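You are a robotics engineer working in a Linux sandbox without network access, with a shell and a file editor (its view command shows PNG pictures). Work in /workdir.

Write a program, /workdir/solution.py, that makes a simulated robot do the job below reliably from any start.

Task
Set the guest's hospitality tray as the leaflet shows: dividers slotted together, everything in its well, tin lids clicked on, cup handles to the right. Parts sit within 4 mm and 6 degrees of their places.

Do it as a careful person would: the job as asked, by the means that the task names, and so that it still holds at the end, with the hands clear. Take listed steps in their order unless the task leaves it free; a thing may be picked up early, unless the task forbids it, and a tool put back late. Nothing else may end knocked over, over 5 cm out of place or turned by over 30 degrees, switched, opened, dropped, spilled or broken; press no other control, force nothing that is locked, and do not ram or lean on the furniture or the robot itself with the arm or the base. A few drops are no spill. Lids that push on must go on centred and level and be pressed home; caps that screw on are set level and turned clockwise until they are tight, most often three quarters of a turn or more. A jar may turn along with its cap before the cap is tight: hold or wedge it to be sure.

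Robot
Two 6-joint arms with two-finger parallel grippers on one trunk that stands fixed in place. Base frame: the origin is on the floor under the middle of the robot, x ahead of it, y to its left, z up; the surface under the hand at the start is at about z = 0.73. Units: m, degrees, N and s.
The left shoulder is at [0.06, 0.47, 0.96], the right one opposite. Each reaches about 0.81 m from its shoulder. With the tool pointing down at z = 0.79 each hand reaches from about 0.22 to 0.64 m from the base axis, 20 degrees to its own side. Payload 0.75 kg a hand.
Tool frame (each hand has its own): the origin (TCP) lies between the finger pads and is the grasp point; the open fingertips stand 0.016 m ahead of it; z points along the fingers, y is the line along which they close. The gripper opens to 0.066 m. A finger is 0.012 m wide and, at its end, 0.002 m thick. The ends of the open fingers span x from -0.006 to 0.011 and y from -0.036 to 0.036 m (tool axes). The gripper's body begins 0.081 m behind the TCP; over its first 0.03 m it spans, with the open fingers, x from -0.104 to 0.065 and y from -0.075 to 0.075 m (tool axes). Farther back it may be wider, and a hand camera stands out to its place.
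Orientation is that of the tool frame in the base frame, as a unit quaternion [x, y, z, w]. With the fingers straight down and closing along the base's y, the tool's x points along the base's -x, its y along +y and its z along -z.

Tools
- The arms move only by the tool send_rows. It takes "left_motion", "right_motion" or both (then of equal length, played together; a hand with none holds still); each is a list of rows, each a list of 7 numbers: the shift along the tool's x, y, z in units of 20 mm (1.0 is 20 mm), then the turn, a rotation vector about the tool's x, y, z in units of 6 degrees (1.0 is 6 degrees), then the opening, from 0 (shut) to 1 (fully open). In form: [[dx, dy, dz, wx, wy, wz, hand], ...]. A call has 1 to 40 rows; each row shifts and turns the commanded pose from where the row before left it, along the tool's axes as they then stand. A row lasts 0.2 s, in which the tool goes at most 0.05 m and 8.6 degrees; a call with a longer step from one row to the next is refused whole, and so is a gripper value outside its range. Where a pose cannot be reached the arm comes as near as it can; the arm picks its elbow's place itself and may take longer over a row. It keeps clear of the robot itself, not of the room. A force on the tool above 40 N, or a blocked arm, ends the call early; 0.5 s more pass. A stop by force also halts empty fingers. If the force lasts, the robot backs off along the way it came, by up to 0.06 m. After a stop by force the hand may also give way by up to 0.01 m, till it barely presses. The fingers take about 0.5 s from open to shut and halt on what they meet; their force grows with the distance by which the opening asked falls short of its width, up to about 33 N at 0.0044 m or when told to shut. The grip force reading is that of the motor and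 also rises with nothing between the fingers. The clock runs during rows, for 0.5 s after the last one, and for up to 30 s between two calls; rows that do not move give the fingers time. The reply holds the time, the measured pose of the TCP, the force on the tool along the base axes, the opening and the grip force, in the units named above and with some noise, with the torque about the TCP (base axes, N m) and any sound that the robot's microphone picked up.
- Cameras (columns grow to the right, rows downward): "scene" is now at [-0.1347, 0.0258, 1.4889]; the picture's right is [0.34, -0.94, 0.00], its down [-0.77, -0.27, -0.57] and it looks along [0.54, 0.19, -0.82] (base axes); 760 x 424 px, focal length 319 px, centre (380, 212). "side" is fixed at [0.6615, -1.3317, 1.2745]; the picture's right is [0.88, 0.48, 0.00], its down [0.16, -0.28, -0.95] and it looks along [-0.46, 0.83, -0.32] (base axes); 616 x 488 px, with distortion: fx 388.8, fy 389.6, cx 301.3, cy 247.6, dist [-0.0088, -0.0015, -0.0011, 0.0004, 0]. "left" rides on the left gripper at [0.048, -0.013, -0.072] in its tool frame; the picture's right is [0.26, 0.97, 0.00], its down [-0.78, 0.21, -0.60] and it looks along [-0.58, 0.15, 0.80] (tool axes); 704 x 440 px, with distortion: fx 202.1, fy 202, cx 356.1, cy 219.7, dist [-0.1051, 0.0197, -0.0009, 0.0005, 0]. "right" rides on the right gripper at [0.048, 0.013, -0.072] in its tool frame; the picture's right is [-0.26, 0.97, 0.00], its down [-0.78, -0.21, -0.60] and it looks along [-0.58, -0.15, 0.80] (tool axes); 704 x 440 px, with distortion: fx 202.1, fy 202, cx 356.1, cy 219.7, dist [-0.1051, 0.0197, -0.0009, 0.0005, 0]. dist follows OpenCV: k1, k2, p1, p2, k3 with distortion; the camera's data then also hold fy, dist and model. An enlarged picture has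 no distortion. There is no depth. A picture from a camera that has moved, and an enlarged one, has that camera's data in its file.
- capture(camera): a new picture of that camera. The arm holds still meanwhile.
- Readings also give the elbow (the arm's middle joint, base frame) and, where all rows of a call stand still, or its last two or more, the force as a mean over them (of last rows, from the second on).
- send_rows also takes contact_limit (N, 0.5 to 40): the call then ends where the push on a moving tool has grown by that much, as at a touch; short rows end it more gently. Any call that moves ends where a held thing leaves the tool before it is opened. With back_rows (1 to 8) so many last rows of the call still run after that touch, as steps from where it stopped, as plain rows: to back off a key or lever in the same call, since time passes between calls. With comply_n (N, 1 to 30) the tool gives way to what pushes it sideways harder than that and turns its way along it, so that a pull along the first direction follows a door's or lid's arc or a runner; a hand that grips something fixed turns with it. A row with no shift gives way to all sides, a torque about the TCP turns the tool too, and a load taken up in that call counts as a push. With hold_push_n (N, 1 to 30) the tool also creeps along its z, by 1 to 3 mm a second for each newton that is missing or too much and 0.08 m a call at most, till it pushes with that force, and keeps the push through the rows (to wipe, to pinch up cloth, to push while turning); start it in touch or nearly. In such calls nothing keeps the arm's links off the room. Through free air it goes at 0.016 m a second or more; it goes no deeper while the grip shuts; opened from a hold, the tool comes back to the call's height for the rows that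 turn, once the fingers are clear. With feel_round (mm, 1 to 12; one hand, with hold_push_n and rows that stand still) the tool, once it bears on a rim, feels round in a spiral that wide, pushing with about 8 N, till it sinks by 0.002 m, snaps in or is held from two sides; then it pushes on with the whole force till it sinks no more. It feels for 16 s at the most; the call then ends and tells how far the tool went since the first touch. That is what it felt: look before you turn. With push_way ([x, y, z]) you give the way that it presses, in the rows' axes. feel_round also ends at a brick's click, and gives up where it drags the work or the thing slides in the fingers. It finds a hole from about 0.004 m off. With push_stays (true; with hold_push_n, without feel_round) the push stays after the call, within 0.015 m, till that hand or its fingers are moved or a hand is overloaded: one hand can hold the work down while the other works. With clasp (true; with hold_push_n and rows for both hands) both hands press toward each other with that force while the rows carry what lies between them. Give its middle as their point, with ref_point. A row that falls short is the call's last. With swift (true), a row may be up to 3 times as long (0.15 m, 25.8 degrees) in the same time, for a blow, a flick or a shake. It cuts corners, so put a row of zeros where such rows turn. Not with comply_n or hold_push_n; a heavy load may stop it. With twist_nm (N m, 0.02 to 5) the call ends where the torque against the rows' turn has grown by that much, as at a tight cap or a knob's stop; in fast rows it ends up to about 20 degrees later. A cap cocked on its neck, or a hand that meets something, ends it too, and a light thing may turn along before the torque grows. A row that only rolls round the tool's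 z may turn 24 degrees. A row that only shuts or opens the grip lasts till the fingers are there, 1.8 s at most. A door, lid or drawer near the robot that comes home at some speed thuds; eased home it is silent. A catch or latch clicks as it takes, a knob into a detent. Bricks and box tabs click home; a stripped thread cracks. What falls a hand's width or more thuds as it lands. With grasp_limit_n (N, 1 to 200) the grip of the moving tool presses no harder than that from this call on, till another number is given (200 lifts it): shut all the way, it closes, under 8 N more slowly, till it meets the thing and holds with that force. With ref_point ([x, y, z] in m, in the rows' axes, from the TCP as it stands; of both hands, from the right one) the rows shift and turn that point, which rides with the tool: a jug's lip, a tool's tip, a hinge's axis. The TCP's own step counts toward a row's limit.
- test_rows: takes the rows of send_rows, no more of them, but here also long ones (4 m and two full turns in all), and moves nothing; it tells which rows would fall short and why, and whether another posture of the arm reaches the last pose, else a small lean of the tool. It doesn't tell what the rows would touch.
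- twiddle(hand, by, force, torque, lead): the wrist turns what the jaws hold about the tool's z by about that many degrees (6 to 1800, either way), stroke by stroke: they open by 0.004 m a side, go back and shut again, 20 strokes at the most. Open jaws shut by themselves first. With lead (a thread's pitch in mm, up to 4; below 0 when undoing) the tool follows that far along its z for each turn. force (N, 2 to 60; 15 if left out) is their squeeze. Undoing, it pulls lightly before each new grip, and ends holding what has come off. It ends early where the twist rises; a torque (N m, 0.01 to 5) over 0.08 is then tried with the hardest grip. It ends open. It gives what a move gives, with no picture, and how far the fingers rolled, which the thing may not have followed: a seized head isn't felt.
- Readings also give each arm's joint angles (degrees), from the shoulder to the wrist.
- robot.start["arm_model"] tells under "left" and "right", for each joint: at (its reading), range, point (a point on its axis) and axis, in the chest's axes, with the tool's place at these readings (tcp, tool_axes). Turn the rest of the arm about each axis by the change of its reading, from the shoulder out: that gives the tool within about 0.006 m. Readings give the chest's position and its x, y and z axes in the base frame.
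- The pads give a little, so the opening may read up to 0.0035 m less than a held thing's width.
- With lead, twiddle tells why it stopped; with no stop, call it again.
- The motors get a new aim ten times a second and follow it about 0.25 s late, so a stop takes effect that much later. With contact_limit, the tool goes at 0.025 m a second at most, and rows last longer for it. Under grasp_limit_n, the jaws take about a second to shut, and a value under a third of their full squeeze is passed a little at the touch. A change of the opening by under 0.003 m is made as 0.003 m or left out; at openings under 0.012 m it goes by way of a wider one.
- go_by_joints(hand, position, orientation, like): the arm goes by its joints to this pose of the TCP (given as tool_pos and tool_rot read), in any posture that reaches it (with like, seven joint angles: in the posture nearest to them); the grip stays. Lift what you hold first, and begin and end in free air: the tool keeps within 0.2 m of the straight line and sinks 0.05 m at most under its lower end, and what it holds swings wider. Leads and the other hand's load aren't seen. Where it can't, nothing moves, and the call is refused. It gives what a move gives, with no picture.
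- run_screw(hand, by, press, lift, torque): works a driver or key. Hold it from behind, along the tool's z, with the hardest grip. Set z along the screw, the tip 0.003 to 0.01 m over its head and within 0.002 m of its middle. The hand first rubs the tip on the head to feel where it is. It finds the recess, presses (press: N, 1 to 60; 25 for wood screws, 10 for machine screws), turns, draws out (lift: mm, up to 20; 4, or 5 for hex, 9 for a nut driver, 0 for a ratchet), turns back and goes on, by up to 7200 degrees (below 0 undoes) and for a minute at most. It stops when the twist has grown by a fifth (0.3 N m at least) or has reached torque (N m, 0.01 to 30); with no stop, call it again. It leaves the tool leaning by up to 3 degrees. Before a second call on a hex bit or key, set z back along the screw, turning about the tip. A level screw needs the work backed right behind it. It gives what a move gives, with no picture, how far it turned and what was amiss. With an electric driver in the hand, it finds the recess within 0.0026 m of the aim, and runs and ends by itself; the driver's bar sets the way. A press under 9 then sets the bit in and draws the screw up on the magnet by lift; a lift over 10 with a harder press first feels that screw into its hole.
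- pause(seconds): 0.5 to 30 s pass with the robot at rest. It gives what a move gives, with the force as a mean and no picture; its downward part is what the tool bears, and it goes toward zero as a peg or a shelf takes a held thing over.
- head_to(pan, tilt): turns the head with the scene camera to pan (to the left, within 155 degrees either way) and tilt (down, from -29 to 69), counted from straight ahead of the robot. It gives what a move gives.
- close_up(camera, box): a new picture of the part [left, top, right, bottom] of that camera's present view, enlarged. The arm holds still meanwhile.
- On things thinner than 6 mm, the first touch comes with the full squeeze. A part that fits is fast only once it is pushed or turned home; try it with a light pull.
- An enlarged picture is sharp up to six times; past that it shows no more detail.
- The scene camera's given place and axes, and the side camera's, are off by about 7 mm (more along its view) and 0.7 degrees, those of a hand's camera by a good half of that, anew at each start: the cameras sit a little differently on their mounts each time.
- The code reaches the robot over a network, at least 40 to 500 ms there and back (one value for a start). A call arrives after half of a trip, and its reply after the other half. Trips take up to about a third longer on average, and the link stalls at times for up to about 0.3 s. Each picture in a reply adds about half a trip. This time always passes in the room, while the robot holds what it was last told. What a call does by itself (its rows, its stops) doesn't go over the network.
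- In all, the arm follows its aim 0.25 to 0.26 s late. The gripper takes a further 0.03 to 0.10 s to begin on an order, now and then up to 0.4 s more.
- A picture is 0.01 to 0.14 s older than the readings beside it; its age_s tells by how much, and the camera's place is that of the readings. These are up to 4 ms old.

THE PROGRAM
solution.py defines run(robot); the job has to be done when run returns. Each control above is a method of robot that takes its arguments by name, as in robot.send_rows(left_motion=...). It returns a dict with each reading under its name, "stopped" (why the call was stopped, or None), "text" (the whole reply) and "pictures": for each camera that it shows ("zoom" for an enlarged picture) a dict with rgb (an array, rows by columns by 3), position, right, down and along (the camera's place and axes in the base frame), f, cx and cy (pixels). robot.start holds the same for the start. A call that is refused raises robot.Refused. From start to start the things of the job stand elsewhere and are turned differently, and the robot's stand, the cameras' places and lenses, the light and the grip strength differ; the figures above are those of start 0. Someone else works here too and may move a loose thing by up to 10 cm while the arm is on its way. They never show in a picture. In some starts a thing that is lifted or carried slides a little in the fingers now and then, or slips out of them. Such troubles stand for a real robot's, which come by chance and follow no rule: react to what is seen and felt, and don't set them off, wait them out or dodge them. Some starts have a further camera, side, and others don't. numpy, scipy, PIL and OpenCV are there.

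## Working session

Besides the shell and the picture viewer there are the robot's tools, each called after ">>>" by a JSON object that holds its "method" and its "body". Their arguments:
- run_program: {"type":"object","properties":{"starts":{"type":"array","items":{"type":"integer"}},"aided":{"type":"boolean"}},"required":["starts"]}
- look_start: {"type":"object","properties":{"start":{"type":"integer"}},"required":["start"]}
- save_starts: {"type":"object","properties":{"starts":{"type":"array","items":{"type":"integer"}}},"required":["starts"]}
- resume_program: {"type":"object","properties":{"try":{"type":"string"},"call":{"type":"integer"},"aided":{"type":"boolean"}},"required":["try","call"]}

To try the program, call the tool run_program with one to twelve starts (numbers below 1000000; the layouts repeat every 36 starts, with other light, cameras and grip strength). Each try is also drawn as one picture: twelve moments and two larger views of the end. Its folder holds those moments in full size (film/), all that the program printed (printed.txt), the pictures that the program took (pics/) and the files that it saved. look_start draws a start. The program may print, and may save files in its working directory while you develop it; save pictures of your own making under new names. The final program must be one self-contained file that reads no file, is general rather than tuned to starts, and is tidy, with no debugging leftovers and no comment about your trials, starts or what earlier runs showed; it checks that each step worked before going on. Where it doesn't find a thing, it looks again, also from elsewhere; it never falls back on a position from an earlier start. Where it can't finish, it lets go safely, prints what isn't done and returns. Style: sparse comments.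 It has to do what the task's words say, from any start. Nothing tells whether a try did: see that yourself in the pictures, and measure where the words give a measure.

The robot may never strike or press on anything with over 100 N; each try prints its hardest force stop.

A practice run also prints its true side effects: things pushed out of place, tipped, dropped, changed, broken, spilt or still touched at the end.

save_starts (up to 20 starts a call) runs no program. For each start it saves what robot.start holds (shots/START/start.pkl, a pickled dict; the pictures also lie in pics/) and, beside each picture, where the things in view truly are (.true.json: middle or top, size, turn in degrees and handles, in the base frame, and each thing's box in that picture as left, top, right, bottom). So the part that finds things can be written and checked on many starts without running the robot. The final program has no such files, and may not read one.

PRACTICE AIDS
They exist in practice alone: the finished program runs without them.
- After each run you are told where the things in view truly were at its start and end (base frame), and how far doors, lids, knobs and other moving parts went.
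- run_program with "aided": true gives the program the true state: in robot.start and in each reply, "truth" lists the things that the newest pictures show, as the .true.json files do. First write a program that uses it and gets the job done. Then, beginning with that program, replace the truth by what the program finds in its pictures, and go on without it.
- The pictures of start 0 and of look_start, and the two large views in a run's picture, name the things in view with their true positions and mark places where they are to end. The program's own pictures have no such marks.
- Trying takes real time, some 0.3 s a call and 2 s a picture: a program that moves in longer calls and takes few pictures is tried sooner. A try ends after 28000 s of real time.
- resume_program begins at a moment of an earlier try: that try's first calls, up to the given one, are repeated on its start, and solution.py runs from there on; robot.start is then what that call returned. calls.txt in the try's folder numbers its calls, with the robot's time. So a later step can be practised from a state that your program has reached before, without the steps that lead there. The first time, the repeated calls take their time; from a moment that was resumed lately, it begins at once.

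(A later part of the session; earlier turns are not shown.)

View /workdir/runs/049_start108/film.png

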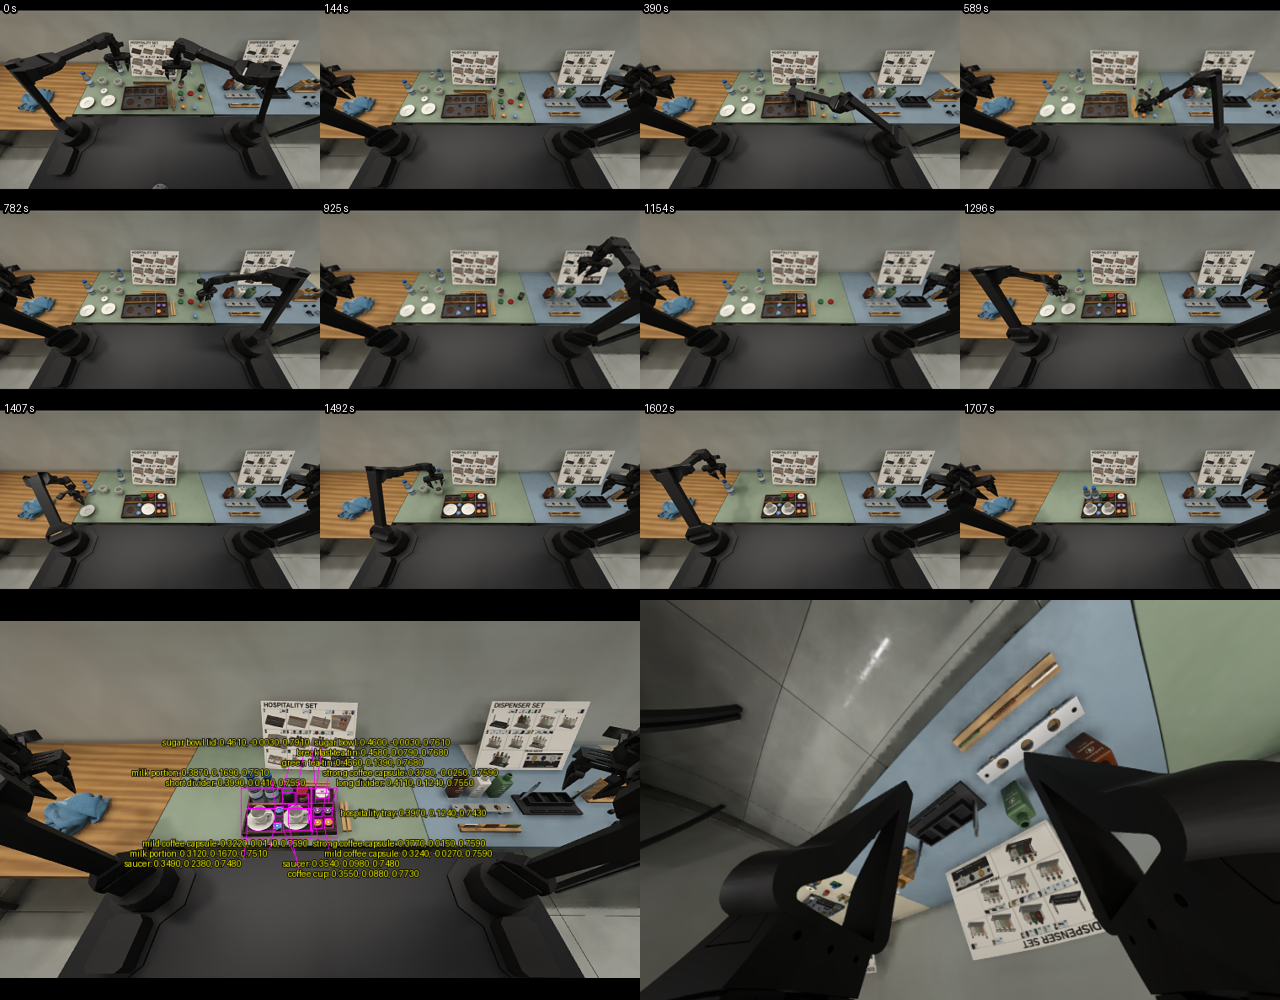

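```bash
cd /workdir; awk '$2>330 && $2<620 && ($4=="close_up")' runs/049_start108/calls.txt | awk '{printf "%s:%s ",$1,$2}'; echo; ls runs/049_start108/pics | grep png | sort -n | awk -F_ '$1>200 && $1<460' | tr '\n' ' '; sed -n '/^def show/,/^def /p;/^def grid/,/^def /p' tools/lib.py
```

```text
243:337.6 247:345.0 251:346.9 260:355.6 265:367.5 267:368.4 272:371.8 274:372.6 294:389.4 296:390.3 306:398.4 314:412.1 315:412.4 316:412.7 317:413.0 318:413.3 319:413.6 323:424.6 325:425.5 334:432.4 342:445.8 343:446.1 344:446.4 345:446.7 346:447.0 347:447.3 351:458.3 380:499.4 381:499.7 382:500.0 383:500.3 384:500.6 385:500.9 388:515.7 395:530.1 400:532.8 409:542.1 413:547.2 419:551.4 428:558.2 434:562.7 437:567.6 441:579.1 443:580.3 461:597.1 465:604.5 467:605.2 478:614.0 480:614.6 
205_zoom.png 207_zoom.png 219_zoom.png 223_left.png 224_zoom.png 225_scene.png 226_zoom.png 231_left.png 232_zoom.png 233_scene.png 234_zoom.png 249_left.png 250_zoom.png 251_scene.png 252_zoom.png 257_left.png 258_zoom.png 264_scene.png 265_right.png 267_right.png 268_zoom.png 272_zoom.png 273_scene.png 274_right.png 276_zoom.png 285_zoom.png 290_right.png 291_zoom.png 292_scene.png 293_zoom.png 297_right.png 298_zoom.png 299_scene.png 300_zoom.png 319_right.png 320_zoom.png 321_scene.png 322_zoom.png 331_right.png 332_zoom.png 340_scene.png 341_zoom.png 342_zoom.png 343_zoom.png 344_zoom.png 345_zoom.png 346_zoom.png 349_right.png 350_zoom.png 351_scene.png 352_zoom.png 360_right.png 361_zoom.png 368_scene.png 369_zoom.png 370_zoom.png 371_zoom.png 372_zoom.png 373_zoom.png 374_zoom.png 377_right.png 378_zoom.png 408_scene.png 409_zoom.png 410_zoom.png 411_zoom.png 412_zoom.png 413_zoom.png 414_zoom.png 417_zoom.png 421_scene.png 422_right.png 425_zoom.png 426_scene.png 427_right.png 430_zoom.png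 439_zoom.png 442_right.png 443_zoom.png 448_right.png 449_zoom.png 457_right.png 458_zoom.png def show(name,rgb): cv2.imwrite('/workdir/view/'+name+'.png',cv2.cvtColor(np.ascontiguousarray(rgb),cv2.COLOR_RGB2BGR))
def overlay(view,items,k=1.5,gamma=0.7,crop=None):
def grid(ims,cols=2):
    h=max(i.shape[0] for i in ims); w=max(i.shape[1] for i in ims); rows=(len(ims)+cols-1)//cols
    M=np.zeros((rows*h,cols*w,3),np.uint8)
    for k,i in enumerate(ims): M[(k//cols)*h:(k//cols)*h+i.shape[0],(k%cols)*w:(k%cols)*w+i.shape[1]]=i
    return M
def mmdeg(d): return np.r_[d[:3]/MM,d[3:]/DEG].round(2)
```

```bash
cd /workdir; cat > /tmp/v.py <<'E'
import cv2,numpy as np,sys
run=sys.argv[1]; ims=[]
for n in sys.argv[2:]:
    im=cv2.imread(f'/workdir/runs/{run}/pics/{n}.png'); s=min(390/im.shape[1],300/im.shape[0]); im=cv2.resize(im,None,fx=s,fy=s,interpolation=cv2.INTER_AREA)
    im=(255*(im/255.)**0.75).astype(np.uint8); c=np.zeros((300,390,3),np.uint8); c[:im.shape[0],:im.shape[1]]=im; cv2.putText(c,n,(4,16),0,0.55,(0,255,255)); ims.append(c)
while len(ims)%4: ims.append(np.zeros((300,390,3),np.uint8))
cv2.imwrite('/workdir/view/c.png',np.vstack([np.hstack(ims[i:i+4]) for i in range(0,len(ims),4)]))
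E
python /tmp/v.py 049_start108 285_zoom 291_zoom 298_zoom 320_zoom 331_right 332_zoom 350_zoom 360_right 361_zoom 378_zoom 417_zoom 411_zoom
```

```text
(no output)
```

View /workdir/view/c.png

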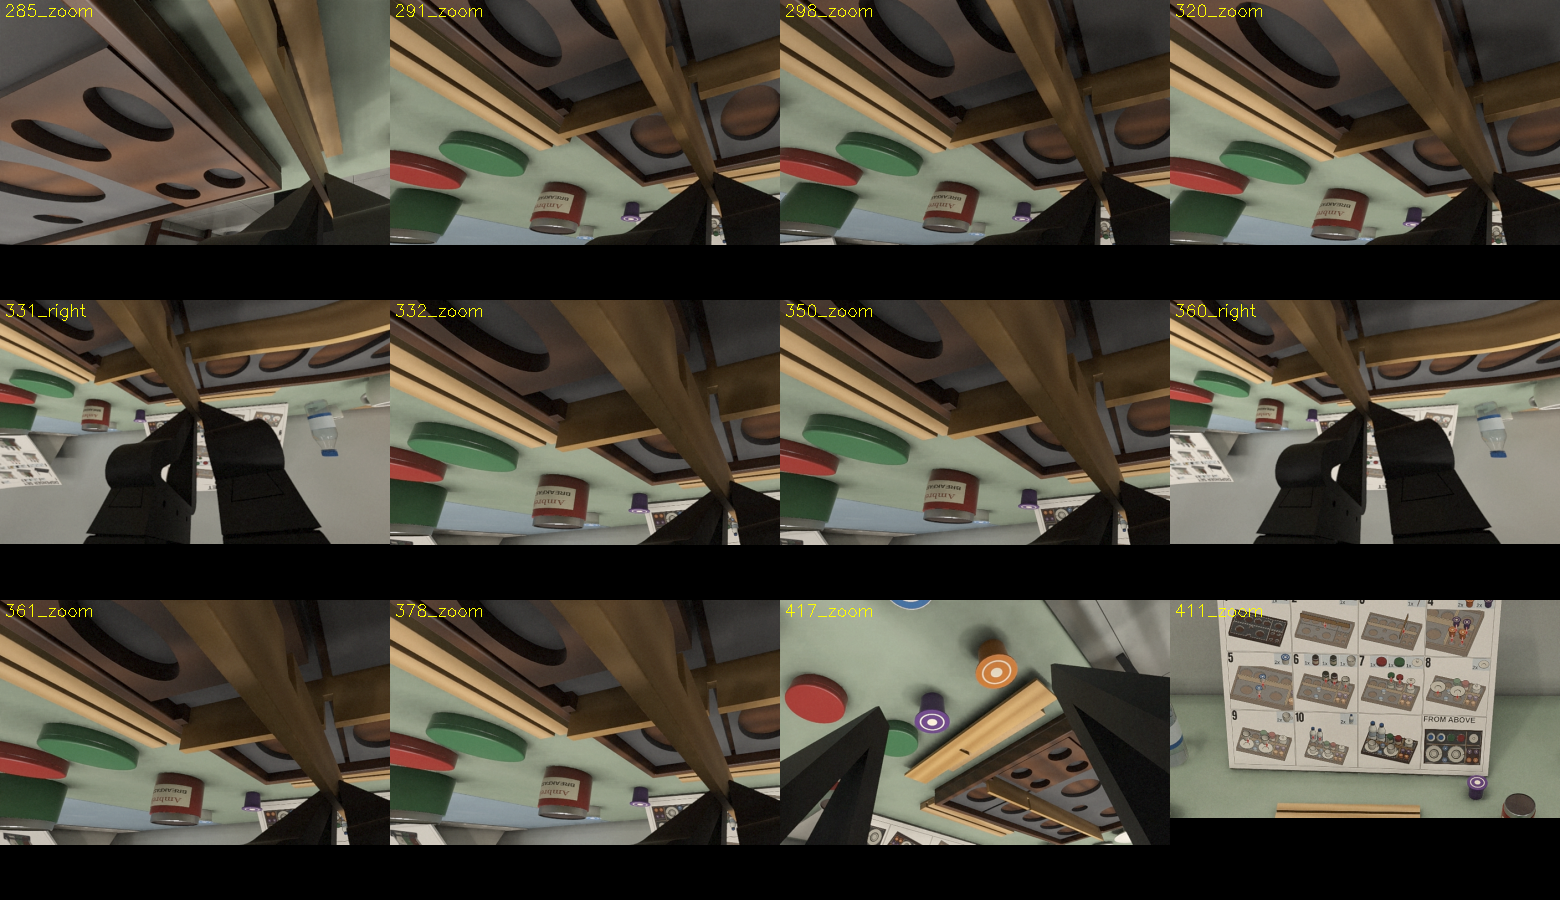

